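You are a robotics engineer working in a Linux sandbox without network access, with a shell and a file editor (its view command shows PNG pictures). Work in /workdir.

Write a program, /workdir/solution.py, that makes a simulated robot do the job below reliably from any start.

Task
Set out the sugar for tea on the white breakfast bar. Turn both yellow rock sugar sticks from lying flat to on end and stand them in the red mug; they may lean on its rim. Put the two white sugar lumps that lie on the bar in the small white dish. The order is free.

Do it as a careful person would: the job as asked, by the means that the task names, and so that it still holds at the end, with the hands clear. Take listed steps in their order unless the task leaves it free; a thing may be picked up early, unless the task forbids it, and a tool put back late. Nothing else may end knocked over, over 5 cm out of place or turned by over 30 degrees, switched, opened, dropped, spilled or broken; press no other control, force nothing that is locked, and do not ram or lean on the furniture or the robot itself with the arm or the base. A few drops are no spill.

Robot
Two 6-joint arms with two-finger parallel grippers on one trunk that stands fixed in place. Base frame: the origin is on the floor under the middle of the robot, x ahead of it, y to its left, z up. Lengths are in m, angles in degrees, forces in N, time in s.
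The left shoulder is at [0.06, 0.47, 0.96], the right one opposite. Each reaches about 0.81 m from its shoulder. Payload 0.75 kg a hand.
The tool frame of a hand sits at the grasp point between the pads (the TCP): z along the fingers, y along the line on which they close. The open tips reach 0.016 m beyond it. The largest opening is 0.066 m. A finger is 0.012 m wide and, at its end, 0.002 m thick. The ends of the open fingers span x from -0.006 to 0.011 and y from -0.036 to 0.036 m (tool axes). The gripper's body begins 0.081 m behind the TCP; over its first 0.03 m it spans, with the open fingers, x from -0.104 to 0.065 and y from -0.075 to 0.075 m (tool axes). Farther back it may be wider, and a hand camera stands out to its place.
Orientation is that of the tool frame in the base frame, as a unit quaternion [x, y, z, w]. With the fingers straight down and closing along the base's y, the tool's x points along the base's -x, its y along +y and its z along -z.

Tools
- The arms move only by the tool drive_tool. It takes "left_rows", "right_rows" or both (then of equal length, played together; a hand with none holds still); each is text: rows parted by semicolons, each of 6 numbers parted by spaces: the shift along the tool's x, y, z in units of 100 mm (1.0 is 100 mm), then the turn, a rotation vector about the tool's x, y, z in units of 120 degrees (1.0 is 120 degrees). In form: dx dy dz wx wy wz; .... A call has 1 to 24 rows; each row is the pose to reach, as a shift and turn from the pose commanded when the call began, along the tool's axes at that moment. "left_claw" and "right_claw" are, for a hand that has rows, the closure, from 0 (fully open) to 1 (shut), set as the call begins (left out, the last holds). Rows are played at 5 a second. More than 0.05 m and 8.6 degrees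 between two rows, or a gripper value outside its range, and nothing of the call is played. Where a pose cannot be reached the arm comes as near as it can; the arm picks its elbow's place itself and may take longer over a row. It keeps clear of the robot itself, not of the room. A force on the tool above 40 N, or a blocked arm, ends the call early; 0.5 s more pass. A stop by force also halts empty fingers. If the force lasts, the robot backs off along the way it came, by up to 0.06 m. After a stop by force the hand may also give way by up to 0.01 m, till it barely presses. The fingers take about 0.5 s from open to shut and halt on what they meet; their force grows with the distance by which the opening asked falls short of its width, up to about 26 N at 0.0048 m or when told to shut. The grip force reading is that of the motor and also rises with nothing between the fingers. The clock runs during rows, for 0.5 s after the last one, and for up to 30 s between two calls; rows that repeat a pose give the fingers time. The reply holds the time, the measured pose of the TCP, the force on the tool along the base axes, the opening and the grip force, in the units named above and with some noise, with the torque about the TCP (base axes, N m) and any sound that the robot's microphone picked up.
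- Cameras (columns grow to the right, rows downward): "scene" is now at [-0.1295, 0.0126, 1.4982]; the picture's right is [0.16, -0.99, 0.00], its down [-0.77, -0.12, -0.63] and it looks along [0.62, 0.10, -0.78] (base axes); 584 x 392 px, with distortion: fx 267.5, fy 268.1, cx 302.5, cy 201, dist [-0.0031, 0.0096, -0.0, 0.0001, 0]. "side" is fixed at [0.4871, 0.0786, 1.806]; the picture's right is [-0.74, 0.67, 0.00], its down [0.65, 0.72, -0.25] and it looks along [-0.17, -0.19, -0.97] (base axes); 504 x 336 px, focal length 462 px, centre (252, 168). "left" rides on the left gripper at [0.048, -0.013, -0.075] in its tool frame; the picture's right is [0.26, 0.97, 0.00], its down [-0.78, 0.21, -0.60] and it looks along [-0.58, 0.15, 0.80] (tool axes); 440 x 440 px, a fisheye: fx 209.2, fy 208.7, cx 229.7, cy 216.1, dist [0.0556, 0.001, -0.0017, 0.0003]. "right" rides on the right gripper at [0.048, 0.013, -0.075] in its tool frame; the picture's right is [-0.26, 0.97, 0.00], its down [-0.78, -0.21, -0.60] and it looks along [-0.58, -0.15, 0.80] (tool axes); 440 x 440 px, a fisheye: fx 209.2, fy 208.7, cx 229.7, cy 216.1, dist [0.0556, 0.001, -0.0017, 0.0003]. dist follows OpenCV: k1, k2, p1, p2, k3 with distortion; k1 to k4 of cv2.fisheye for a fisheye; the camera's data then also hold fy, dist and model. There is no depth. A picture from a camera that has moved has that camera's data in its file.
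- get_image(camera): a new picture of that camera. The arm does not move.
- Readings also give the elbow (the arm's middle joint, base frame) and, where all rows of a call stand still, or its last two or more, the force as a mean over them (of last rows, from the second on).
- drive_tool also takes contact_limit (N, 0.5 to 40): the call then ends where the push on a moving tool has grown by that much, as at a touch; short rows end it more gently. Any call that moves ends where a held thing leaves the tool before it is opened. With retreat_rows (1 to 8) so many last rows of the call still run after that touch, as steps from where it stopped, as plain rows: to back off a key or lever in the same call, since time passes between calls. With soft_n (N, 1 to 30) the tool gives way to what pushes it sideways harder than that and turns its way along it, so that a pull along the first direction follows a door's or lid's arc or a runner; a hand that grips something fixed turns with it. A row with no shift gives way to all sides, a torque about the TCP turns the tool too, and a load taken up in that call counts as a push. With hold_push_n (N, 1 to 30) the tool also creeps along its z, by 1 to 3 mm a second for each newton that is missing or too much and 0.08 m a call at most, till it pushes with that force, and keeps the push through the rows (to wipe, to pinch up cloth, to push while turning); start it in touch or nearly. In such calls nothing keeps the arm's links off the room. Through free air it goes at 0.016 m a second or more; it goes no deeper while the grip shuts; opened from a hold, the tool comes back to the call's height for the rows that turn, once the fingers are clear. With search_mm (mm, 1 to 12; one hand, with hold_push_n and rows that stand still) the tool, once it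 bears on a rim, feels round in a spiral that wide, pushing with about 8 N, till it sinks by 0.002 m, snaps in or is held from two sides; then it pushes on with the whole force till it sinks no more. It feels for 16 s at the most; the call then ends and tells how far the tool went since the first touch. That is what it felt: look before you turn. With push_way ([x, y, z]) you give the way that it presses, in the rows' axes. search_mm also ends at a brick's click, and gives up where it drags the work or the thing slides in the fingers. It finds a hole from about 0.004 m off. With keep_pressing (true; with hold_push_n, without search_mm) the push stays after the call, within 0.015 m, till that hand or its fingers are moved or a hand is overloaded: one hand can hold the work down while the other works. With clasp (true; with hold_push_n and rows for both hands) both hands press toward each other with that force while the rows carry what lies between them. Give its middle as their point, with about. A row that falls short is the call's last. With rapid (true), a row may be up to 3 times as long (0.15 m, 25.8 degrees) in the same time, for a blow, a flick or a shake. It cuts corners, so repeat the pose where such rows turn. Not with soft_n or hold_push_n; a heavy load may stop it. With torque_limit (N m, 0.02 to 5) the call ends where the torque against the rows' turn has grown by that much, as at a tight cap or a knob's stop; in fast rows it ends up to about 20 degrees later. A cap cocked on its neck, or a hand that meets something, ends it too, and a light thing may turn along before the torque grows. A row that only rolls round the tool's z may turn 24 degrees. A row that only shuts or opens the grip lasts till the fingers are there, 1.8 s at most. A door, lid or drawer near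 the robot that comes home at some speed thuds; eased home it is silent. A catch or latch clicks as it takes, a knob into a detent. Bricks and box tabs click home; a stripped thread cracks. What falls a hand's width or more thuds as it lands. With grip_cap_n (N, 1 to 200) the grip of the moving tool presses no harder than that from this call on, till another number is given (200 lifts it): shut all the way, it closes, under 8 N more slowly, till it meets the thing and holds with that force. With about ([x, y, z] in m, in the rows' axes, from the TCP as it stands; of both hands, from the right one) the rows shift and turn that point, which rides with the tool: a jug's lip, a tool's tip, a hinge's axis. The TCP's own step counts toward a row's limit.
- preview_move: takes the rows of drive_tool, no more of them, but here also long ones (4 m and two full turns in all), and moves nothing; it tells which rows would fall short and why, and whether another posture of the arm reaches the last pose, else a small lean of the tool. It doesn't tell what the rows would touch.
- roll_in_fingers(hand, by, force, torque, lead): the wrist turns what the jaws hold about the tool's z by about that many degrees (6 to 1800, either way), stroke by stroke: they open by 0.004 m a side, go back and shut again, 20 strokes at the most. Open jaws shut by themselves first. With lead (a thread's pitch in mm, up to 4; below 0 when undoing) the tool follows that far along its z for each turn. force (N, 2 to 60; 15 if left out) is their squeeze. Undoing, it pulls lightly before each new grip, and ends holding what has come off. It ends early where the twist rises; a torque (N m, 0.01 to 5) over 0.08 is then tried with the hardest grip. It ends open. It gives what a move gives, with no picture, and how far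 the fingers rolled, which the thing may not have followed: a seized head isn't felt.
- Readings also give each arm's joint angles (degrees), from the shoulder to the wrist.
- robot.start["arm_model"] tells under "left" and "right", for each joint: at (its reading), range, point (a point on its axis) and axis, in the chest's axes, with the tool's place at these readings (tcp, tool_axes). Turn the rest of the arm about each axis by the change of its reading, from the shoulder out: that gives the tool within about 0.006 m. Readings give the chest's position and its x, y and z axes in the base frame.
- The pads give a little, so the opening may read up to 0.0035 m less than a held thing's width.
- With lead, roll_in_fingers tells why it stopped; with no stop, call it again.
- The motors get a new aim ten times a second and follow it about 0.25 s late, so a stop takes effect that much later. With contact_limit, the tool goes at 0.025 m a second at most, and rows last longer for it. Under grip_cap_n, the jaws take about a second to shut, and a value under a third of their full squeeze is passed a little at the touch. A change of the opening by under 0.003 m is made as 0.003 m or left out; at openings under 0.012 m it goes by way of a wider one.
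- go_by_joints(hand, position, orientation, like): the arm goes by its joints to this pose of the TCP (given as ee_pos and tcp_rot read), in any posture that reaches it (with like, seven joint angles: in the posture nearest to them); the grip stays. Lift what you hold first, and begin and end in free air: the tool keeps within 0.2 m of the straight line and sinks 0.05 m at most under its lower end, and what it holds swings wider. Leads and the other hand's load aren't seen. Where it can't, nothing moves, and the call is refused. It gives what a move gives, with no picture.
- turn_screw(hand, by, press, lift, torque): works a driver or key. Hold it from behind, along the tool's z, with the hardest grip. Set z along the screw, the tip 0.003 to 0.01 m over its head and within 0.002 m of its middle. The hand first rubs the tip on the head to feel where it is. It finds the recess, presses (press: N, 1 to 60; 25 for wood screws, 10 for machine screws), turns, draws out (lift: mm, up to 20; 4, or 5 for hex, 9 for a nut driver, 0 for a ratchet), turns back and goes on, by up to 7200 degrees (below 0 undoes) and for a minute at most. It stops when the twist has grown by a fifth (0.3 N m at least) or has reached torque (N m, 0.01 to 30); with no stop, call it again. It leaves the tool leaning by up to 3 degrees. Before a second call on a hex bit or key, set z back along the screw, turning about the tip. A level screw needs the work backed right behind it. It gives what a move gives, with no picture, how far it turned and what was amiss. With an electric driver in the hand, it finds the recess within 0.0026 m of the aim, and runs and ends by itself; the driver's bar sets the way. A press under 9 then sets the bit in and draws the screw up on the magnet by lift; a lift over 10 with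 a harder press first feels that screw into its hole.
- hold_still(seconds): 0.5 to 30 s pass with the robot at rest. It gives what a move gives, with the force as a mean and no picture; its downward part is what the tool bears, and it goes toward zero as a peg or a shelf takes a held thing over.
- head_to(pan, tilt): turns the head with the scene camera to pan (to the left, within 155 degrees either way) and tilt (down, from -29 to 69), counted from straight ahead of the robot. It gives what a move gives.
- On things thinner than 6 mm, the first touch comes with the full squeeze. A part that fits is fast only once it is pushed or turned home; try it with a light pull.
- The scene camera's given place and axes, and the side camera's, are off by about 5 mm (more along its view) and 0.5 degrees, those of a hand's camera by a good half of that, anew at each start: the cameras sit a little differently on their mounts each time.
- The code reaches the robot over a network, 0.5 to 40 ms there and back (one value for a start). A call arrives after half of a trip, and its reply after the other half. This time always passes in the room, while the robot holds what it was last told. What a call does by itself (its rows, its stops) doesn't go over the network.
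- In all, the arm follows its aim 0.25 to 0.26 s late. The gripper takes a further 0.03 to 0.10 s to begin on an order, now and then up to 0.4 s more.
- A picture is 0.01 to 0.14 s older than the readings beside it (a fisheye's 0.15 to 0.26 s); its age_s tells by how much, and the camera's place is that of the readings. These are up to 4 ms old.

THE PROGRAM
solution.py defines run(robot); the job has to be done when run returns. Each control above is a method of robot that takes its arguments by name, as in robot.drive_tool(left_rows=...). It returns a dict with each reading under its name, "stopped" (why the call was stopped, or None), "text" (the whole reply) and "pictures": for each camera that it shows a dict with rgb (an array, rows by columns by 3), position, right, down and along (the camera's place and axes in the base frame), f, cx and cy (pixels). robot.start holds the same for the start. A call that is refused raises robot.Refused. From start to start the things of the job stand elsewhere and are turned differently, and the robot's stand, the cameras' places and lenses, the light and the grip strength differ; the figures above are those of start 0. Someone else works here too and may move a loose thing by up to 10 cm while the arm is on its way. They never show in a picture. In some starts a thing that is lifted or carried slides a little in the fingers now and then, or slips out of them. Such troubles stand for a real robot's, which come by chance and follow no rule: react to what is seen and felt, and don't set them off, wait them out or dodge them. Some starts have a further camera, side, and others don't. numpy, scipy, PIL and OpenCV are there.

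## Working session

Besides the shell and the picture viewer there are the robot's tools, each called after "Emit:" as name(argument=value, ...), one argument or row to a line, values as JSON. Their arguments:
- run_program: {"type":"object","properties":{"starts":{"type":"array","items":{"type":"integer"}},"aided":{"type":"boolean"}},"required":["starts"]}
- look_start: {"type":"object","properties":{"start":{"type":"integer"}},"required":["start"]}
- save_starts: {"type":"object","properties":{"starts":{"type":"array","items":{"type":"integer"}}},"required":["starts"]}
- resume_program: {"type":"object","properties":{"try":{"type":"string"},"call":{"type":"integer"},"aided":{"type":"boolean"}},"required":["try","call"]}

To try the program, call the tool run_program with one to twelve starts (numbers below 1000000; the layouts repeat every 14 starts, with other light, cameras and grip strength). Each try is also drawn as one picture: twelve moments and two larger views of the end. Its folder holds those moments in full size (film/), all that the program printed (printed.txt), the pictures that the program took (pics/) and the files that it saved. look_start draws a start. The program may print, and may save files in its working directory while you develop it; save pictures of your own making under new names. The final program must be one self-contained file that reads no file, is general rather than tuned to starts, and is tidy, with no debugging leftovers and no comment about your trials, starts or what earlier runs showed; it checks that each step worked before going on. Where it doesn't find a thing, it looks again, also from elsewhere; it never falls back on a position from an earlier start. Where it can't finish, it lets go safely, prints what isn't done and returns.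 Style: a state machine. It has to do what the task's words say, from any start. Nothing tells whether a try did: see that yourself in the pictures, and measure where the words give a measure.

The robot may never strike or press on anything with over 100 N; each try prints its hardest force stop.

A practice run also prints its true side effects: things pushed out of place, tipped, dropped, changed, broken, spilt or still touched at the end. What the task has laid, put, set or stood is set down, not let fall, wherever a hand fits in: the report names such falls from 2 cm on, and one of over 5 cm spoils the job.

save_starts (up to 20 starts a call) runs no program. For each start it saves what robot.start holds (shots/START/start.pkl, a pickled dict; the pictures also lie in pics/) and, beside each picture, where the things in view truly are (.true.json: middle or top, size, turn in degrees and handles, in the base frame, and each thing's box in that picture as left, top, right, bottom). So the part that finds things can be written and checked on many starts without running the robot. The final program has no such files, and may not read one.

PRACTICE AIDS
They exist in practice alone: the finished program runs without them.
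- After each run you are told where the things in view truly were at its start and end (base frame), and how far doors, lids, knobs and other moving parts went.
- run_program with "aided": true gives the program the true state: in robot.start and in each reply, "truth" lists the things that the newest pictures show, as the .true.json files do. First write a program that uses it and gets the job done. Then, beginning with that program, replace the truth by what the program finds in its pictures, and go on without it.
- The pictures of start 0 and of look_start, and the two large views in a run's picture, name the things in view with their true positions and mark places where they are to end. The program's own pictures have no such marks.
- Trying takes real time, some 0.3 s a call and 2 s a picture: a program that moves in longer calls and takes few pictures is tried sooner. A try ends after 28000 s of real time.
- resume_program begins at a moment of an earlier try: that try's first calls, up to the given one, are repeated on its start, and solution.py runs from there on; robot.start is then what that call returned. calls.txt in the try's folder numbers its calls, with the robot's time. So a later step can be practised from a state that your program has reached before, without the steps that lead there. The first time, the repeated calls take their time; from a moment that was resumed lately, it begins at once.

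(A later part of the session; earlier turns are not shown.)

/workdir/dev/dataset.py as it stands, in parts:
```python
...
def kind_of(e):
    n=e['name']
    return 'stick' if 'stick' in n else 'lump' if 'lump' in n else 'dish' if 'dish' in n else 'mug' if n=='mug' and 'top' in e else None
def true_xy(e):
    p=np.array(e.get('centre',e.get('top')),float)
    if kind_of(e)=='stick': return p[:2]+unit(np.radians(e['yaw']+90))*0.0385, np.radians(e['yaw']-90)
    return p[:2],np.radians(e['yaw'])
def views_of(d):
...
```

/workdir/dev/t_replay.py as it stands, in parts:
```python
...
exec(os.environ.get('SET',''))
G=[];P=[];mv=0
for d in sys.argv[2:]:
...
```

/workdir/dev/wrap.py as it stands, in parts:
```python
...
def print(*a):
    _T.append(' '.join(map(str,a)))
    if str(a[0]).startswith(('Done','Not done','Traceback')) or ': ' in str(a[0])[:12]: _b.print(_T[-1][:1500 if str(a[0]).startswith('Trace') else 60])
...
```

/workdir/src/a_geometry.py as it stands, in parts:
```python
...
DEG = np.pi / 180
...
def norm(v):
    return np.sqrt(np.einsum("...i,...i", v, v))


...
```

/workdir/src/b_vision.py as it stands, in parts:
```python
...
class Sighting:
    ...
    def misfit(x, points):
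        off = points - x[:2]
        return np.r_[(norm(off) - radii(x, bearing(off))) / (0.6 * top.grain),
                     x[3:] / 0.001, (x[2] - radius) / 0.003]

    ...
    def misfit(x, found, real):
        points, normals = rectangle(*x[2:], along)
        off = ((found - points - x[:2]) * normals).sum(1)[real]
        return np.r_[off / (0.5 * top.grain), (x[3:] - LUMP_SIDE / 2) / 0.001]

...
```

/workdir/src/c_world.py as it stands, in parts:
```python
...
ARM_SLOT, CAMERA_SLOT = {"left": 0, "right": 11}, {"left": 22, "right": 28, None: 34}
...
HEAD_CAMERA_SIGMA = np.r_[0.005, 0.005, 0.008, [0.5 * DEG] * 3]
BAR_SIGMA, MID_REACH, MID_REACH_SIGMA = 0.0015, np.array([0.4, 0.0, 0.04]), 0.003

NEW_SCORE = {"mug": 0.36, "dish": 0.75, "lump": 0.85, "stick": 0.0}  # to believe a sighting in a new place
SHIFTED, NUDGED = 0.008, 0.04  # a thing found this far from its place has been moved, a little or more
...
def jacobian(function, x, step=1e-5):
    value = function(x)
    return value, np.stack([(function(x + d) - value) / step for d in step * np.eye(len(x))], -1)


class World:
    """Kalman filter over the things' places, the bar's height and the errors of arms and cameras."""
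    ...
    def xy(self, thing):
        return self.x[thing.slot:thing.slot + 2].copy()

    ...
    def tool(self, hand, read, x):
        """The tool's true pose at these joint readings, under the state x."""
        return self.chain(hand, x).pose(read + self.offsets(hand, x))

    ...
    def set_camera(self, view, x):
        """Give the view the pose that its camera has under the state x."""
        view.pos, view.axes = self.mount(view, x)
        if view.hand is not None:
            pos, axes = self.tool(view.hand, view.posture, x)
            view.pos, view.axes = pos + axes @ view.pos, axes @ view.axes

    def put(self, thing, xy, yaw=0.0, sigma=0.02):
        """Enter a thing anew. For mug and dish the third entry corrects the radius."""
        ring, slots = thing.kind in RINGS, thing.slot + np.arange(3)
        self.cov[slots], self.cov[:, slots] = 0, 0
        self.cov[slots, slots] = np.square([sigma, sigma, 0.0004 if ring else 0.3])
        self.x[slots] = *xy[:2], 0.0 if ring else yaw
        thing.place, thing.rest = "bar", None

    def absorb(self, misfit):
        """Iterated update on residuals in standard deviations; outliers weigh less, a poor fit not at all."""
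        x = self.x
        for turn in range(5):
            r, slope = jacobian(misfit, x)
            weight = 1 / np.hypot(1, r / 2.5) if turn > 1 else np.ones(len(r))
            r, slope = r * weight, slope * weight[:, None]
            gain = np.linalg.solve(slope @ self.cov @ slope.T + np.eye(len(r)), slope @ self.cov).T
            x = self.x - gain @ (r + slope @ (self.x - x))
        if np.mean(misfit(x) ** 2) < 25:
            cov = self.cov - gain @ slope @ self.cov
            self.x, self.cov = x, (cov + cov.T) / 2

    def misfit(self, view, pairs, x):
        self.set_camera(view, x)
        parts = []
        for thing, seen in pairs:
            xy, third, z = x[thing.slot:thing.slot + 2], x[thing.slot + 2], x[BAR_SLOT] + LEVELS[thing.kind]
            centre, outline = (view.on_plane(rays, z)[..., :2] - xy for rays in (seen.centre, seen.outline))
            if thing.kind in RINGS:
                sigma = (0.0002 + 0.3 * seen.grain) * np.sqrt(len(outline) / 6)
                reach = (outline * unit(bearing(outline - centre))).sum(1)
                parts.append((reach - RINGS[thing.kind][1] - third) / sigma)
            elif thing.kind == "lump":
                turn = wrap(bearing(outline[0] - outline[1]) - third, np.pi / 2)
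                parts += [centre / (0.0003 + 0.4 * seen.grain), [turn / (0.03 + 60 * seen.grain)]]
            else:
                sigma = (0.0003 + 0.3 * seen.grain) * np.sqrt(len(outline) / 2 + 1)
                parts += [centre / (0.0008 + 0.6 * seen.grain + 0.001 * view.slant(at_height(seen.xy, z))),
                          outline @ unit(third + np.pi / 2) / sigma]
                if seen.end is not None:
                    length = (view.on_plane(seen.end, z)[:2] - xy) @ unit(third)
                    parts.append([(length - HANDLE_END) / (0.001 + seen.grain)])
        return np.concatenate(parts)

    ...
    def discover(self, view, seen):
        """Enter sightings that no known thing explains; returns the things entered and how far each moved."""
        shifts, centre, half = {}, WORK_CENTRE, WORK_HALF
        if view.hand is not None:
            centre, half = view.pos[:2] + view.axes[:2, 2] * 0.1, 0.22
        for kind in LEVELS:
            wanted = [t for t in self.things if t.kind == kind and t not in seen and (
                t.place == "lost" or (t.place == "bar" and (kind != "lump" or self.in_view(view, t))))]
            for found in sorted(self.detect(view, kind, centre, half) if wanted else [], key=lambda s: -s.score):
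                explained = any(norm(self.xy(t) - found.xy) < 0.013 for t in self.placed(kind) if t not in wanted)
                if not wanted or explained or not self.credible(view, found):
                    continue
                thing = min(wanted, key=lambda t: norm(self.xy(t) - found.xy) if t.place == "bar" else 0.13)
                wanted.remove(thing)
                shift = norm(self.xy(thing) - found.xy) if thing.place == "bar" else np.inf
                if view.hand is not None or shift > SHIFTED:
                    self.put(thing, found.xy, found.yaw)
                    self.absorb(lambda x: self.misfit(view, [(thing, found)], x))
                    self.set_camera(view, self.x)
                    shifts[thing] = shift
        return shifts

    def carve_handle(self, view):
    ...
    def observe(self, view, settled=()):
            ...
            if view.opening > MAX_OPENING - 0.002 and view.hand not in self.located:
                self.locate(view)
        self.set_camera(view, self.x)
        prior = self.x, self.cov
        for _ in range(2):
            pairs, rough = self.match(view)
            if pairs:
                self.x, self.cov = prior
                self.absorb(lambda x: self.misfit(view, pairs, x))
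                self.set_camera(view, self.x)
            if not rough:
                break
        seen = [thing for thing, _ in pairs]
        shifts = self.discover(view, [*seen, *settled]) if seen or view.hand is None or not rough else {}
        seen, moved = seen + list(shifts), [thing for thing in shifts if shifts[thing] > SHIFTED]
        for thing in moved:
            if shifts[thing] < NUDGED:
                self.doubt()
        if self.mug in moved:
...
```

View /tmp/m.png

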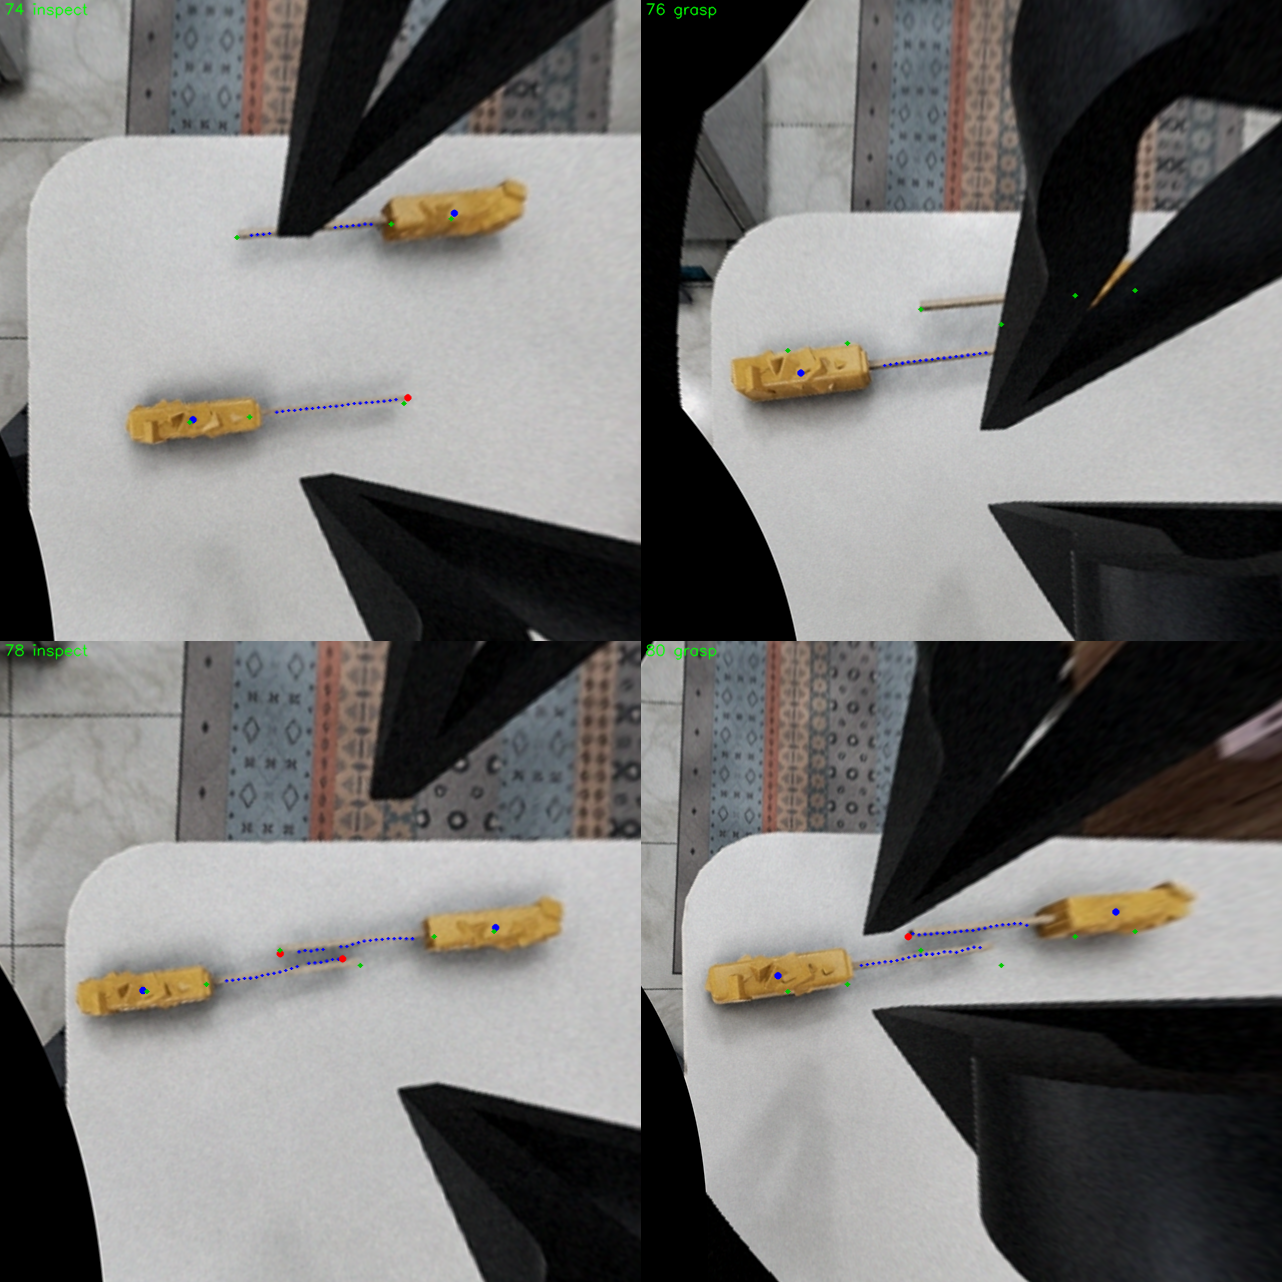

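```bash
cd /workdir && cat dev/load.py dev/two.sh && ls runs | tr '\n' ' ' && cat > dev/t_chi.py <<'EOF'
# prior chi2 of each picture's update, replayed from the logged state is not possible (no cov), so replay whole runs
src=open('/workdir/dev/t_replay.py').read()
pre='''
CH=[]
_abs=World.absorb
def absorb(self,misfit):
    x0,P=self.x,self.cov
    _abs(self,misfit)
    dx=self.x-x0; live=np.diag(P)>0; s=np.sqrt(np.diag(P)[live])
    c=(dx[live]/s)@np.linalg.solve(P[np.ix_(live,live)]/np.outer(s,s)+1e-9*np.eye(live.sum()),dx[live]/s)
    r=misfit(self.x)
    if 'k' in globals(): CH.append((c,np.mean(r**2),len(r),d[5:],k['n'],k['state'],v.hand))
World.absorb=absorb
'''
src=src.replace("G=[];P=[];mv=0",pre+"G=[];P=[];mv=0")
exec(src)
c=np.array([e[0] for e in CH]); print(len(c),'prior chi2 percentiles 50 90 99',np.percentile(c,[50,90,99]))
for e in sorted(CH,reverse=True,key=lambda e:e[0])[:14]: print('%.1f %.1f'%e[:2],e[2:])
EOF
export OMP_NUM_THREADS=1; (python3 dev/t_chi.py x runs/018_start* runs/017_start4 > /tmp/a.txt 2>&1 &  python3 dev/t_chi.py x runs/015_start* runs/014_start{8,9,10} > /tmp/b.txt 2>&1; wait); cat /tmp/a.txt /tmp/b.txt
```

```text
import glob,sys,pickle,json,os,time
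for f in sorted(glob.glob('/workdir/src/[a-y]_*.py')): exec(compile(open(f).read(),f,'exec'))
sys.path.insert(0,'/workdir/dev'); from mont import mont
np.set_printoptions(precision=1,suppress=True,linewidth=220)
#!/bin/sh
# usage: two.sh script  runs...   (splits the runs over two processes; pictures stacked in /tmp/m.png)
s=$1; shift; n=$#; h=$(( (n+1)/2 )); A=""; B=""; i=0
for r in "$@"; do i=$((i+1)); if [ $i -le $h ]; then A="$A $r"; else B="$B $r"; fi; done
rm -f /tmp/a.png /tmp/b.png
OMP_NUM_THREADS=1 python3 $s /tmp/a.png $A > /tmp/a.txt 2>&1 & OMP_NUM_THREADS=1 python3 $s /tmp/b.png $B > /tmp/b.txt 2>&1; wait
cat /tmp/a.txt /tmp/b.txt
python3 -c "
from PIL import Image; import numpy as np, os
L=[np.array(Image.open(f)) for f in ('/tmp/a.png','/tmp/b.png') if os.path.exists(f)]
if L: Image.fromarray(np.vstack(L)).save('/tmp/m.png')"
003_start0 004_start0 004_start10 004_start13 007_start0 008_start10 009_start13 010_start13 011_start0 011_start1 011_start2 011_start3 011_start4 011_start5 012_start3 013_start6 013_start7 014_start10 014_start11 014_start12 014_start13 014_start8 014_start9 015_start0 015_start1 015_start2 015_start3 015_start4 015_start5 015_start6 016_start1 016_start211 016_start212 016_start213 016_start219 016_start220 016_start222 016_start4 017_start4 018_start1 018_start211 018_start212 018_start213 018_start219 018_start220 018_start222 grasp y,z mean [0.  0.5] rms [1.3 1.5] max [4.8 3.5] | put mean [-1.3 -0.7  0.8] rms [3.2 1.8 2. ] max [11.5  5.2  4.3] moved 1
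442 prior chi2 percentiles 50 90 99 [ 1.   5.8 19.5]
119.6 4.2 (44, '018_start219', 78, 'inspect', 'right')
101.8 2.2 (46, '018_start219', 80, 'grasp', 'right')
80.4 2.6 (34, '018_start1', 184, 'confirm', 'right')
36.5 9.2 (23, '018_start219', 128, 'grasp', 'right')
20.4 0.5 (23, '018_start219', 162, 'inspect', 'right')
18.4 0.4 (69, '018_start212', 93, 'carry', 'right')
18.0 0.1 (76, '018_start1', 10, 'inspect', 'right')
17.8 0.1 (76, '018_start1', 10, 'inspect', 'right')
14.4 0.1 (43, '018_start211', 97, 'search', 'right')
13.9 0.7 (46, '018_start219', 126, 'inspect', 'right')
13.4 0.0 (88, '017_start4', 7, 'inspect', 'right')
12.8 0.1 (68, '017_start4', 142, 'confirm', 'right')
11.9 0.6 (24, '018_start219', 255, 'inspect', 'right')
11.7 0.2 (64, '018_start220', 74, 'confirm', 'right')
grasp y,z mean [-0.3  0.4] rms [0.8 1.6] max [1.7 4.2] | put mean [-0.6 -0.4  0.7] rms [1.9 1.3 1.9] max [7.2 3.2 4.3] moved 2
566 prior chi2 percentiles 50 90 99 [ 1.   5.2 20.8]
36.8 0.1 (99, '014_start10', 45, 'inspect', 'right')
25.2 0.3 (82, '014_start8', 71, 'inspect', 'right')
24.3 0.1 (71, '015_start1', 47, 'inspect', 'right')
24.2 0.1 (71, '015_start1', 47, 'inspect', 'right')
22.6 0.2 (74, '015_start0', 71, 'inspect', 'right')
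21.8 0.3 (41, '015_start2', 75, 'confirm', 'right')
20.2 0.4 (55, '014_start10', 148, 'carry', 'right')
19.0 0.4 (38, '015_start5', 87, 'carry', 'right')
17.6 0.4 (74, '015_start2', 97, 'carry', 'right')
17.4 0.4 (31, '014_start10', 11, 'grasp', 'right')
16.5 0.4 (48, '015_start2', 199, 'confirm', 'left')
15.2 0.2 (48, '014_start10', 170, 'confirm', 'right')
13.8 0.4 (74, '015_start1', 260, 'confirm', 'right')
13.5 0.8 (32, '015_start1', 256, 'confirm', 'right')
```

```bash
cd /workdir && export OMP_NUM_THREADS=1; V=1 python3 dev/t_replay.py x runs/018_start1 | cut -c1-200; python3 dev/steps.py runs/018_start1 168 183 | cut -c1-220; python3 dev/pics.py runs/018_start1 157 161 164 167 170 179; cat dev/t_put.py
```

```text
_start1 44 stick put err [-11.5  -4.3   4. ]
_start1 80 lump put err [-1.7  2.2  0.2]
_start1 110 lump put err [-2.6  1.7  3.8]
_start1 180 stick put err [-8.3  1.   2.4]
runs/018_start1 bar -0.1 radii [-0.3  0.4]
grasp y,z mean [-0.2  1.7] rms [0.4 2. ] max [0.7 3.4] | put mean [-6.   0.2  2.6] rms [7.3 2.6 3. ] max [11.5  4.3  4. ] moved 0
168 t370.4 tip [ 669.6 -146.  1093. ] row [ 82.1 -16.4  13.5] F [-27.8, -12.4, -9.8] open 1.9 q [ 22.8  35.5  47.3  26.5  44.  -28.8] {}
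171 t373.4 tip [ 670.8 -144.7 1082.4] row [  2.7  -0.  -15.2] F [0.4, -0.2, 5.3] open 1.9 q [ 22.8  35.4  49.8  27.7  41.4 -29.9] {}
172 t375.1 tip [ 670.1 -144.2 1068.7] row [ 0.8 -2.4 -9.8] F [9.0, 3.5, 6.2] open 1.9 q [ 22.8  35.4  52.3  29.3  39.7 -31.9] {}
173 t376.8 tip [ 671.3 -146.5 1059.8] row [-1.  -2.6 -1.3] F [15.3, 5.2, 5.8] open 1.9 q [ 22.5  35.3  54.3  31.   38.1 -34.3] {}
174 t378.6 tip [ 670.9 -147.5 1047.1] row [-0.6 -2.  -6.3] F [21.5, 8.9, 5.0] open 1.9 q [ 22.5  35.2  56.8  32.3  36.  -35.7] {'stick5': 14.8}
175 t380.3 tip [ 669.6 -147.7 1036.2] row [  1.2  -1.5 -15.4] F [16.8, 7.4, 4.9] open 1.9 q [ 22.3  35.1  59.2  35.4  34.2 -39.2] {'stick5': 12.4}
176 t382.0 tip [ 671.4 -150.8 1024.4] row [  3.3  -1.8 -27.4] F [4.9, 2.9, 7.4] open 1.9 q [ 22.1  35.5  60.6  36.6  33.  -41. ] {}
177 t383.7 tip [ 671.9 -152.1 1011.8] row [  0.3  -1.1 -12.6] F [4.2, 2.5, 6.3] open 1.9 q [ 21.9  35.9  62.2  38.8  31.4 -43.6] {}
178 t385.5 tip [ 670.5 -153.4  998.1] row [ -0.1  -1.1 -12.1] F [5.7, 4.1, 6.4] open 1.9 q [ 21.9  36.   64.6  41.6  29.6 -46.8] {}
181 t387.4 tip [ 670.1 -154.3  996.3] row [0. 0. 0.] F [-0.2, 1.2, 4.6] open 18.1 q [ 21.7  36.1  64.7  42.5  29.6 -47.8] {'mug0': 13.7, 'stick5': 12.3}
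182 t389.1 tip [ 642.4 -181.1 1015.5] row [-33.4 -27.1  45. ] F [23.2, 8.5, 0.2] open 18.1 q [ 20.1  27.6  75.4  46.8  29.3 -52.9] {}
183 t391.7 tip [ 632.4 -175.3 1052.6] row [ 4.  15.  15.1] F [-6.8, -4.0, -0.2] open 65.9 q [27.1 34.6 45.7  0.1 61.5  1.8] {}
# where the program believed it had let go, against where the piece then truly was (vessel axes: out, left)
src=open('/workdir/dev/dataset.py').read().split("if __name__")[0]; exec(src)
for d in sys.argv[1:]:
    was=None; out=[]
    for W,v,k,nxt,truth,way,arms in views_of(d):
        if k['state']=='confirm' and was and was['state']=='set_down' and truth:
            i=was['piece']; t=W.things[i]; kind=t.kind; ves=W.vessel(t)
            V=[true_xy(e)[0] for e in truth if kind_of(e)==ves.kind]; P=[np.array(e['centre']) for e in truth if kind_of(e)==kind and e['centre'][2]>0.904]
            if V and P:
                r=(t.rest if kind=='lump' else t.rest[0])[:2]; p=min(P,key=lambda p:norm(p[:2]-V[0]-r)); ax=was['pose'][1]
                R=rot(2,bearing(ax[:2,2]) if norm(ax[:2,2])>.1 else 0)[:2,:2]
                out.append('%s plan %s err %s'%(kind[0],(r@R*1000).round().astype(int),((p[:2]-V[0]-r)@R*1000).round().astype(int)))
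        was=k
    print(d[5:],' | '.join(out))
```

View /tmp/m.png

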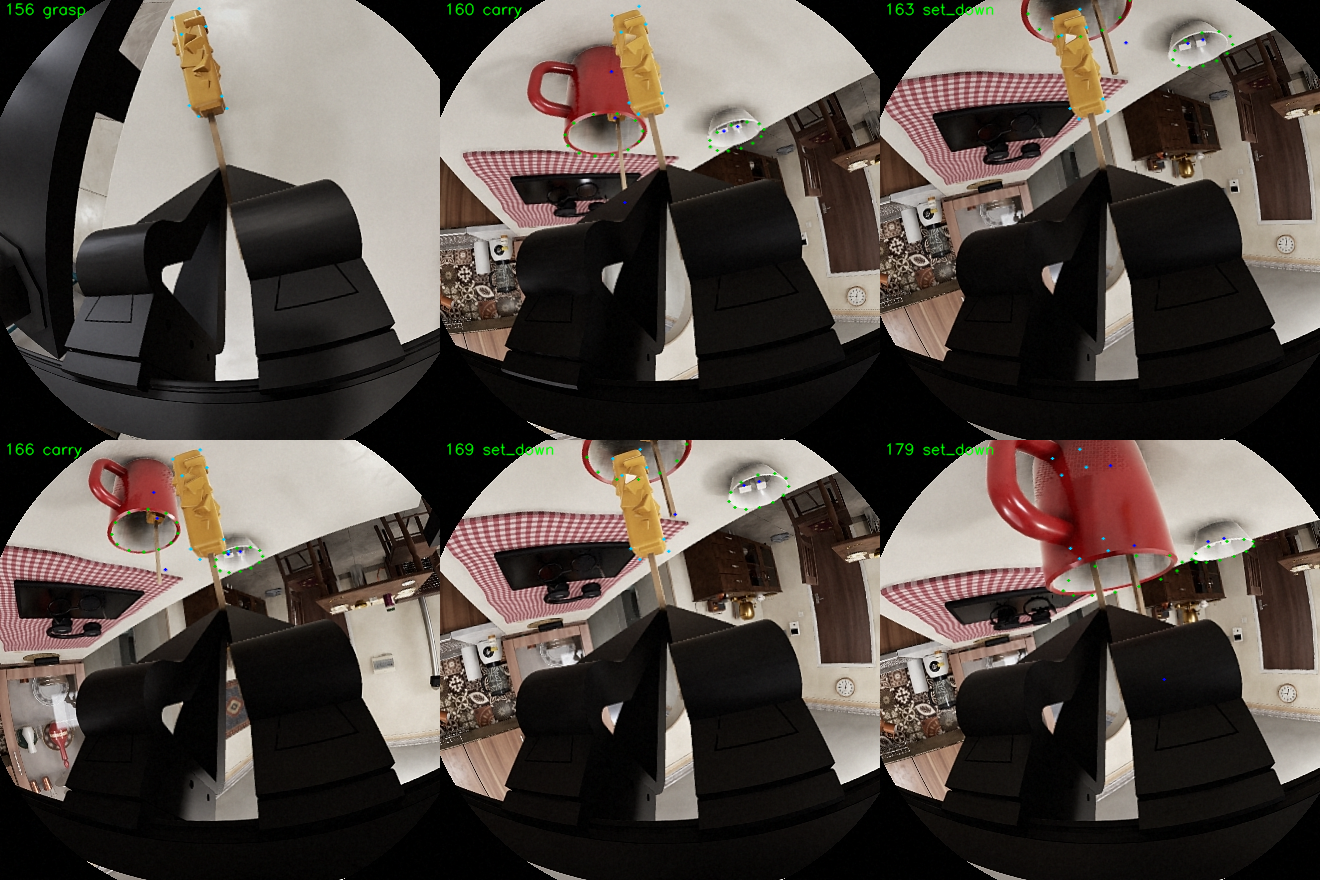

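```bash
cd /workdir && cat > dev/t_rel.py <<'EOF'
# believed against true places, picture by picture
src=open('/workdir/dev/dataset.py').read().split("if __name__")[0]; exec(src)
for d in sys.argv[1:]:
  for W,v,k,nxt,truth,way,arms in views_of(d):
    if not v.hand: continue
    W.x=nxt['x'].copy(); a=ARM_SLOT[v.hand]; s='%3d %s %s q %s off %s %s bar %.1f'%(k['n'],k['state'][:5],v.hand[0],(v.posture/DEG).round().astype(int),W.x[a:a+6]/DEG,W.x[a+6:a+9]*1000,W.bar_z*1000-895)
    for t in (W.mug,W.dish):
        T=[true_xy(e)[0] for e in truth if kind_of(e)==t.kind]
        if T: s+=' %s %s'%(t.kind,(T[0]-W.xy(t))*1000)
    if k['hold']:
        pos,ax=W.tool(v.hand,v.posture,W.x); kind='lump' if k['piece']<4 else 'stick'; hp,ha,w=nxt['hold'] or k['hold']; mid=pos+ax@(hp+ha[:,0]*(0.0385 if kind=='stick' else 0))
        c=[np.array(e['centre']) for e in truth if kind_of(e)==kind]
        if c: e=min(c,key=lambda p:norm(p-mid))-mid; s+=' LOAD %s tool %s'%(e*1000,e@ax*1000)
    print(s)
EOF
OMP_NUM_THREADS=1 python3 dev/t_rel.py runs/018_start1 runs/018_start211| grep ' r q' | cut -c1-230
```

```text
  7 inspe r q [26 32 50  2 57 -2] off [ 0.1 -0.2 -0.  -1.1 -1.7 -1.8] [-5.1  1.5 -1.6] bar -0.1 mug [1.5 7.4] dish [0.  5.3]
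 10 inspe r q [  51   15   73  -23   74 -125] off [ 0.1  0.  -0.   0.  -2.2 -3.3] [-7.5 -1.4 -0.2] bar 0.4 mug [3.6 4.8] dish [0.8 4.1]
 12 grasp r q [  46   23   81  -20   60 -126] off [ 0.  -0.  -0.1  0.3 -2.1 -3.4] [-7.2 -1.9 -1.4] bar 0.6 mug [3.9 5. ] dish [1.5 4.5]
 20 grasp r q [  46   26   85  -22   55 -122] off [ 0.  -0.  -0.1  0.3 -2.1 -3.4] [-7.2 -1.9 -1.4] bar 0.6 mug [3.9 5. ] dish [1.5 4.5]
 23 grasp r q [  46   24   82  -21   61 -125] off [ 0.  -0.  -0.1  0.3 -2.1 -3.4] [-7.2 -1.9 -1.4] bar 0.6 mug [3.9 5. ] dish [1.5 4.5] LOAD [0.8 3.5 1. ] tool [ 1.3 -3.5 -0.6]
 27 carry r q [ 31  32  44 -21  78  41] off [ 0.2 -0.  -0.1  0.3 -2.1 -3.4] [-7.2 -2.8 -1.5] bar 0.6 mug [5.3 5. ] dish [3.2 4.6] LOAD [0.6 2.4 1.6] tool [-1.2  2.4 -1.1]
 30 set_d r q [ 34  34  53 -34  36  41] off [ 0.4  0.1  0.1  0.1 -2.  -3.1] [-6.2 -3.7  0.8] bar 0.5 mug [8.6 6. ] dish [5.8 6. ] LOAD [-0.2  2.6  3.5] tool [-3.3  2.6 -1.1]
 43 set_d r q [ 35  38  65 -56  26  66] off [ 0.4  0.1  0.1  0.1 -1.9 -3.1] [-6.1 -4.   0.9] bar 0.5 mug [9.2 6.1] dish [6.7 6. ] LOAD [0.6 2.1 2.8] tool [-3.   1.9 -0.2]
 44 set_d r q [ 35  38  65 -56  26  66] off [ 0.4  0.1  0.1  0.1 -1.9 -3.1] [-6.1 -4.   0.9] bar 0.5 mug [9.2 6.1] dish [6.7 6. ] LOAD [0.6 2.1 2.8] tool [-3.   1.9 -0.2]
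 48 confi r q [27 33 48  1 60  2] off [ 0.5  0.1  0.1  0.1 -1.9 -3.1] [-5.8 -4.1  1.6] bar 0.4 mug [10.6  6.5] dish [7.5 6.6]
119 inspe r q [ 47  33  48 -10  96  66] off [ 0.4  0.2  0.1 -0.1 -2.2 -3.5] [-6.5 -3.4  4.7] bar 0.3 mug [9.4 7.1] dish [6.5 4.7]
121 grasp r q [ 54  42  49 -21  76  57] off [ 0.4  0.3 -0.   0.  -2.2 -3.4] [-6.7 -4.1  4.9] bar 0.1 mug [9.2 6.8] dish [6.3 4.4]
126 grasp r q [ 54  43  54 -22  69  60] off [ 0.4  0.3 -0.   0.  -2.2 -3.4] [-6.7 -4.1  4.9] bar 0.1 mug [9.2 6.8] dish [6.3 4.4]
129 grasp r q [ 54  43  50 -21  75  57] off [ 0.4  0.3 -0.   0.  -2.2 -3.4] [-6.7 -4.1  4.9] bar 0.1 mug [9.2 6.8] dish [6.3 4.4] LOAD [2.  3.7 0.5] tool [-2.2  3.6  0.5]
132 set_d r q [ 56  38  58 -27  99 120] off [ 0.4  0.3 -0.   0.  -2.2 -3.4] [-6.6 -4.3  5.1] bar 0.2 mug [9.4 7. ] dish [6.5 4.6] LOAD [-0.2  6.7  0.2] tool [ 5.2  3.2 -2.9]
140 set_d r q [ 56  39  63 -26  93 122] off [ 0.4  0.3  0.   0.  -2.2 -3.4] [-6.5 -4.5  5.2] bar 0.2 mug [9.5 7.2] dish [6.7 4.8] LOAD [0.2 6.6 0.3] tool [ 4.8  3.5 -2.9]
146 inspe r q [24 19 76 29 89 87] off [ 0.4  0.2  0.3 -0.1 -2.3 -3.3] [-5.2 -4.9  6. ] bar 0.2 mug [8.4 7.5] dish [6.4 5.7]
148 grasp r q [26 25 79 30 81 82] off [ 0.4  0.3  0.4 -0.1 -2.5 -3.3] [-5.6 -5.2  7.1] bar 0.0 mug [7.7 7.3] dish [6.2 5.4]
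153 grasp r q [26 29 82 30 75 79] off [ 0.4  0.3  0.4 -0.1 -2.5 -3.3] [-5.6 -5.2  7.1] bar 0.0 mug [7.7 7.3] dish [6.2 5.4]
156 grasp r q [25 26 79 30 80 82] off [ 0.4  0.3  0.4 -0.1 -2.5 -3.3] [-5.6 -5.2  7.1] bar 0.0 mug [7.7 7.3] dish [6.2 5.4] LOAD [2.7 3.8 1. ] tool [2.2 4.2 0.1]
160 carry r q [ 29  28  61  13  48 -17] off [ 0.4  0.3  0.4 -0.1 -2.5 -3.3] [-5.6 -5.3  7.3] bar 0.0 mug [7.8 7.5] dish [6.4 5.5] LOAD [-0.8  3.1  6.3] tool [-5.6  2.8 -3.4]
163 set_d r q [ 22  36  46  27  44 -29] off [ 0.3  0.1  0.4 -0.2 -2.8 -3.4] [-6.3 -4.7  6.7] bar -0.1 mug [6.7 7.3] dish [6.1 5.2] LOAD [-3.7  2.8  3.7] tool [-2.8  4.7 -2.5]
166 carry r q [ 21  27  56  35  63 -47] off [ 0.4  0.   0.1  0.1 -2.5 -3.2] [-6.  -6.6  2.9] bar 0.6 mug [7.8 6.5] dish [5.7 6.6] LOAD [-1.5  2.3  1. ] tool [-1.7  2.4  0.4]
169 set_d r q [ 23  36  47  27  44 -29] off [ 0.5  0.   0.   0.2 -2.3 -3.3] [-6.1 -6.8  2.8] bar 0.5 mug [8.  6.5] dish [6.7 6.1] LOAD [-1.4  2.1  2.3] tool [-2.2  2.5 -0.8]
179 set_d r q [ 22  36  65  42  30 -47] off [ 0.4  0.5 -0.7  0.2 -2.  -3.5] [-8.4 -8.   1.7] bar 0.4 mug [8.2 0. ] dish [7.8 5.6] LOAD [1.  1.4 3.5] tool [-3.9  0.3 -0.3]
180 set_d r q [ 22  36  65  42  30 -47] off [ 0.4  0.5 -0.7  0.2 -2.  -3.5] [-8.4 -8.   1.7] bar 0.4 mug [8.2 0. ] dish [7.8 5.6] LOAD [1.  1.4 3.5] tool [-3.9  0.3 -0.3]
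184 confi r q [27 35 46  0 61  2] off [ 0.5  0.4  0.1  0.6 -3.2 -3.7] [-8.1 -8.1  5.7] bar 0.0 mug [ 6.5 -0. ] dish [6.1 4.7]
 87 searc r q [44  9 88  2 57 -3] off [ 0.3 -0.2 -0.1  0.1 -2.  -3. ] [-5.9 -1.3 -1.1] bar -0.8 mug [0.  2.9] dish [0.2 0.2]
 89 searc r q [ 49  20  62 -11  61  19] off [ 0.3 -0.1 -0.   0.1 -2.1 -2.9] [-6.  -1.7 -1.1] bar -0.8 mug [0.4 2.9] dish [0.4 0.3]
 95 searc r q [ 28  -7 109   1  56   0] off [ 0.3 -0.1 -0.   0.1 -2.1 -2.9] [-6.  -1.7 -1.1] bar -0.8 mug [0.5 2.9] dish [0.5 0.3]
 97 searc r q [ 25  29  57 -13  58  23] off [ 0.2  0.2 -0.4  0.2 -2.1 -3.8] [-6.5 -1.1  0.8] bar -0.2 mug [6.4 4. ] dish [3.7 2.4]
 99 searc r q [21 19 74  0 63  2] off [ 0.1  0.2 -0.3  0.6 -1.9 -3.9] [-5.7 -0.9  1.4] bar -0.3 mug [6.  4.4] dish [3.6 2.7]
101 searc r q [ 21  29  47  11  68 -14] off [ 0.2  0.2 -0.3 -0.2 -1.9 -3.3] [-6.3  1.1  2.5] bar -0.3 mug [4.9 3.9] dish [3.1 2.3]
109 inspe r q [27 34 46  0 61  2] off [-0.1  0.2 -0.3  0.1 -1.9 -3.7] [-5.9  1.3  1.7] bar -0.4 mug [4.3 4.2] dish [3.1 2.7]
112 inspe r q [  52   15   74  -25   74 -123] off [ 0.1  0.2 -0.3  0.1 -2.2 -3.5] [-7.1 -0.8  0.4] bar -0.1 mug [4.  2.7] dish [3.3 1.4]
114 grasp r q [  46   22   82  -21   60 -124] off [ 0.1  0.2 -0.2  0.2 -2.3 -3.5] [-7.4 -1.1  1. ] bar -0.2 mug [3.5 2.5] dish [3.1 1.1]
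122 grasp r q [  46   26   86  -23   54 -121] off [ 0.1  0.2 -0.2  0.2 -2.3 -3.5] [-7.4 -1.1  1. ] bar -0.2 mug [3.5 2.5] dish [3.1 1.1]
125 grasp r q [  46   23   83  -21   60 -124] off [ 0.1  0.2 -0.2  0.2 -2.3 -3.5] [-7.4 -1.1  1. ] bar -0.2 mug [3.5 2.5] dish [3.1 1.1] LOAD [0.8 1.7 0.9] tool [ 1.2 -1.6 -0.5]
129 carry r q [ 32  33  43 -22  79  42] off [ 0.1  0.3 -0.2  0.2 -2.4 -3.5] [-7.5 -1.3  1.2] bar -0.2 mug [3.5 2.6] dish [3.3 1.2] LOAD [-0.9  1.1  0. ] tool [ 0.8  1.  -0.6]
132 set_d r q [ 34  35  51 -35  37  41] off [ 0.1  0.3 -0.2  0.  -2.4 -3.3] [-7.3 -1.5  1.4] bar -0.2 mug [3.6 2.7] dish [3.5 1.4] LOAD [0.1 2.7 1.3] tool [-1.5  2.6  0.1]
145 set_d r q [ 35  39  62 -55  27  64] off [ 0.2  0.3 -0.2  0.  -2.4 -3.3] [-7.2 -1.7  1.5] bar -0.2 mug [3.8 2.8] dish [3.7 1.5] LOAD [-0.5  1.1  1.1] tool [-0.9  1.2 -0.7]
146 set_d r q [ 35  39  62 -55  27  64] off [ 0.2  0.3 -0.2  0.  -2.4 -3.3] [-7.2 -1.7  1.5] bar -0.2 mug [3.8 2.8] dish [3.7 1.5] LOAD [-0.5  1.1  1.1] tool [-0.9  1.2 -0.7]
150 confi r q [27 27 54  0 61  2] off [ 0.2  0.3 -0.2  0.  -2.4 -3.3] [-7.2 -1.8  1.8] bar -0.3 mug [4. 3.] dish [3.9 1.6]
154 inspe r q [ 56  34  49 -21  84  56] off [ 0.1  0.3 -0.3  0.1 -2.4 -3.4] [-7.5 -1.6  1.7] bar -0.2 mug [4.2 2.8] dish [3.9 1.6]
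156 grasp r q [ 54  43  47 -20  77  56] off [ 0.1  0.4 -0.4  0.1 -2.4 -3.3] [-8.2 -1.9  2. ] bar -0.4 mug [4.4 2.6] dish [3.9 1.4]
163 grasp r q [ 53  44  54 -21  69  59] off [ 0.1  0.4 -0.4  0.1 -2.4 -3.3] [-8.2 -1.9  2. ] bar -0.4 mug [4.4 2.6] dish [3.9 1.4]
166 grasp r q [ 53  43  48 -20  76  56] off [ 0.1  0.4 -0.4  0.1 -2.4 -3.3] [-8.2 -1.9  2. ] bar -0.4 mug [4.4 2.6] dish [3.9 1.4] LOAD [-0.2  1.   1.3] tool [-0.4  1.  -1.2]
169 set_d r q [ 51  43  47 -24 101 113] off [ 0.2  0.5 -0.4  0.1 -2.3 -3.3] [-8.1 -2.   2.2] bar -0.4 mug [4.6 2.8] dish [4.1 1.6] LOAD [ 0.   2.4 -2.7] tool [3.  1.2 1.6]
178 set_d r q [ 51  43  54 -24  94 115] off [ 0.2  0.5 -0.4  0.1 -2.3 -3.3] [-8.1 -2.   2.2] bar -0.4 mug [4.6 2.8] dish [4.2 1.7] LOAD [ 0.3  2.  -1.6] tool [2.1 1.3 0.8]
185 inspe r q [21 29 60 29 97 86] off [ 0.2  0.5 -0.4  0.  -2.3 -3.2] [-7.6 -2.4  2.9] bar -0.4 mug [4.1 3. ] dish [3.9 2. ]
187 grasp r q [23 34 63 29 89 82] off [ 0.2  0.5 -0.4 -0.  -2.4 -3.2] [-8.  -2.6  3.6] bar -0.5 mug [4.  2.9] dish [3.9 1.9]
192 grasp r q [23 37 68 30 83 79] off [ 0.2  0.5 -0.4 -0.  -2.4 -3.2] [-8.  -2.6  3.6] bar -0.5 mug [4.  2.9] dish [3.9 1.9]
195 grasp r q [23 35 64 29 88 82] off [ 0.2  0.5 -0.4 -0.  -2.4 -3.2] [-8.  -2.6  3.6] bar -0.5 mug [4.  2.9] dish [3.9 1.9] LOAD [1.1 0.3 0.7] tool [ 0.1  1.1 -0.8]
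199 carry r q [ 29  30  59  13  50 -17] off [ 0.2  0.5 -0.4 -0.  -2.4 -3.2] [-7.9 -2.8  3.8] bar -0.5 mug [4.2 3.1] dish [4.2 2. ] LOAD [-0.3  2.1  5.6] tool [-4.9  1.7 -3.1]
202 set_d r q [ 23  35  49  28  43 -29] off [ 0.2  0.5 -0.4 -0.1 -2.5 -3.4] [-8.2 -2.5  4.3] bar -0.7 mug [4.4 3.1] dish [4.4 2.2] LOAD [-1.7  1.6  2.6] tool [-2.2  2.4 -1.4]
213 set_d r q [ 22  35  66  43  29 -48] off [ 0.2  0.5 -0.6 -0.  -2.5 -3.3] [-8.5 -3.3  2.1] bar -0.4 mug [3.3 2.2] dish [5.3 3.6] LOAD [0.6 1.2 0.2] tool [-0.8  0.4  1. ]
214 set_d r q [ 22  35  66  43  29 -48] off [ 0.2  0.5 -0.6 -0.  -2.5 -3.3] [-8.5 -3.3  2.1] bar -0.4 mug [3.3 2.2] dish [5.3 3.6] LOAD [0.6 1.2 0.2] tool [-0.8  0.4  1. ]
218 confi r q [27 27 54  1 61  1] off [ 0.2  0.6 -0.6  0.  -2.6 -3.3] [-8.7 -3.5  3.1] bar -0.6 mug [3.3 2.3] dish [5.2 3.5]
```

```bash
cd /workdir && cp -r src old/src_018 && python3 - <<'EOF'
import re
p='src/c_world.py'; s=open(p).read()
old=s[s.index('    def absorb(self, misfit):'):s.index('    def misfit(self, view, pairs, x):')]
new='''    def updated(self, misfit):
        """Iterated update on residuals in standard deviations, in which outliers weigh less.

        Returns how badly they agree with the map, and the new state and covariance.
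        """
        x = self.x
        for turn in range(5):
            r, slope = jacobian(misfit, x)
            weight = 1 / np.hypot(1, r / 2.5) if turn > 1 else np.ones(len(r))
            r, slope = r * weight, slope * weight[:, None]
            pull = np.linalg.solve(slope @ self.cov @ slope.T + np.eye(len(r)), slope).T
            force = pull @ (r + slope @ (self.x - x))
            x = self.x - self.cov @ force
        cov = self.cov - self.cov @ pull @ slope @ self.cov
        return force @ (self.x - x) + 2 * np.mean(misfit(x) ** 2), x, (cov + cov.T) / 2

    def absorb(self, misfit):
        surprise, x, cov = self.updated(misfit)
        if surprise < MAX_SURPRISE:
            self.x, self.cov = x, cov

    def reconcile(self, view, pairs):
        """Absorb as many of these sightings as agree with the map, and return them."""
        options = [pairs]
        while options[0]:
            updates = [(*self.updated(partial(self.misfit, view, part)), part) for part in options]
            surprise, x, cov, pairs = min(updates, key=lambda update: update[0])
            if surprise < MAX_SURPRISE:
                self.x, self.cov = x, cov
                return pairs
            options = list(itertools.combinations(pairs, len(pairs) - 1))
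        return []

'''
s=s.replace(old,new)
s=s.replace('''                self.absorb(lambda x: self.misfit(view, pairs, x))
                self.set_camera(view, self.x)
            if not rough:''','''                pairs = self.reconcile(view, pairs)
                self.set_camera(view, self.x)
            if not rough:''')
s=s.replace('''                    self.put(thing, found.xy, found.yaw)
                    self.absorb(lambda x: self.misfit(view, [(thing, found)], x))
                    self.set_camera(view, self.x)
                    shifts[thing] = shift
''','''                    self.put(thing, found.xy, found.yaw)
                    if not SHIFTED < shift < np.inf:  # what has just moved may not be at rest yet
                        self.reconcile(view, [(thing, found)])
                        self.set_camera(view, self.x)
                    shifts[thing] = shift
''')
s=s.replace('''BAR_SIGMA, MID_REACH, MID_REACH_SIGMA = 0.0015, np.array([0.4, 0.0, 0.04]), 0.003
''','''BAR_SIGMA, MID_REACH, MID_REACH_SIGMA = 0.0015, np.array([0.4, 0.0, 0.04]), 0.003
MAX_SURPRISE = 50  # the chi-square beyond which a measurement contradicts the map
''')
open(p,'w').write(s)
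EOF
export OMP_NUM_THREADS=1; V=1 python3 dev/t_replay.py x runs/018_start219 runs/018_start1 | cut -c1-200
```

```text
tart219 30 lump put err [ 2.3 -1.2  1.3]
tart219 64 lump put err [ 0.5 -0.5  1.8]
tart219 76 right moved stick bar [-35.8 -59.4] 
tart219 285 stick put err [-5.3 -3.8  4.9]
tart219 330 stick put err [-7.7 -2.6  5.4]
runs/018_start219 bar -0.6 radii [-0.5  0.1]
_start1 44 stick put err [-11.5  -4.3   4. ]
_start1 80 lump put err [-1.7  2.2  0.2]
_start1 110 lump put err [-2.6  1.7  3.8]
_start1 180 stick put err [-8.3  1.   2.4]
runs/018_start1 bar 0.2 radii [-0.8  0.2]
grasp y,z mean [0.9 2.3] rms [2.3 3. ] max [5.9 7. ] | put mean [-4.3 -0.9  3. ] rms [6.1 2.5 3.4] max [11.5  4.3  5.4] moved 1
```

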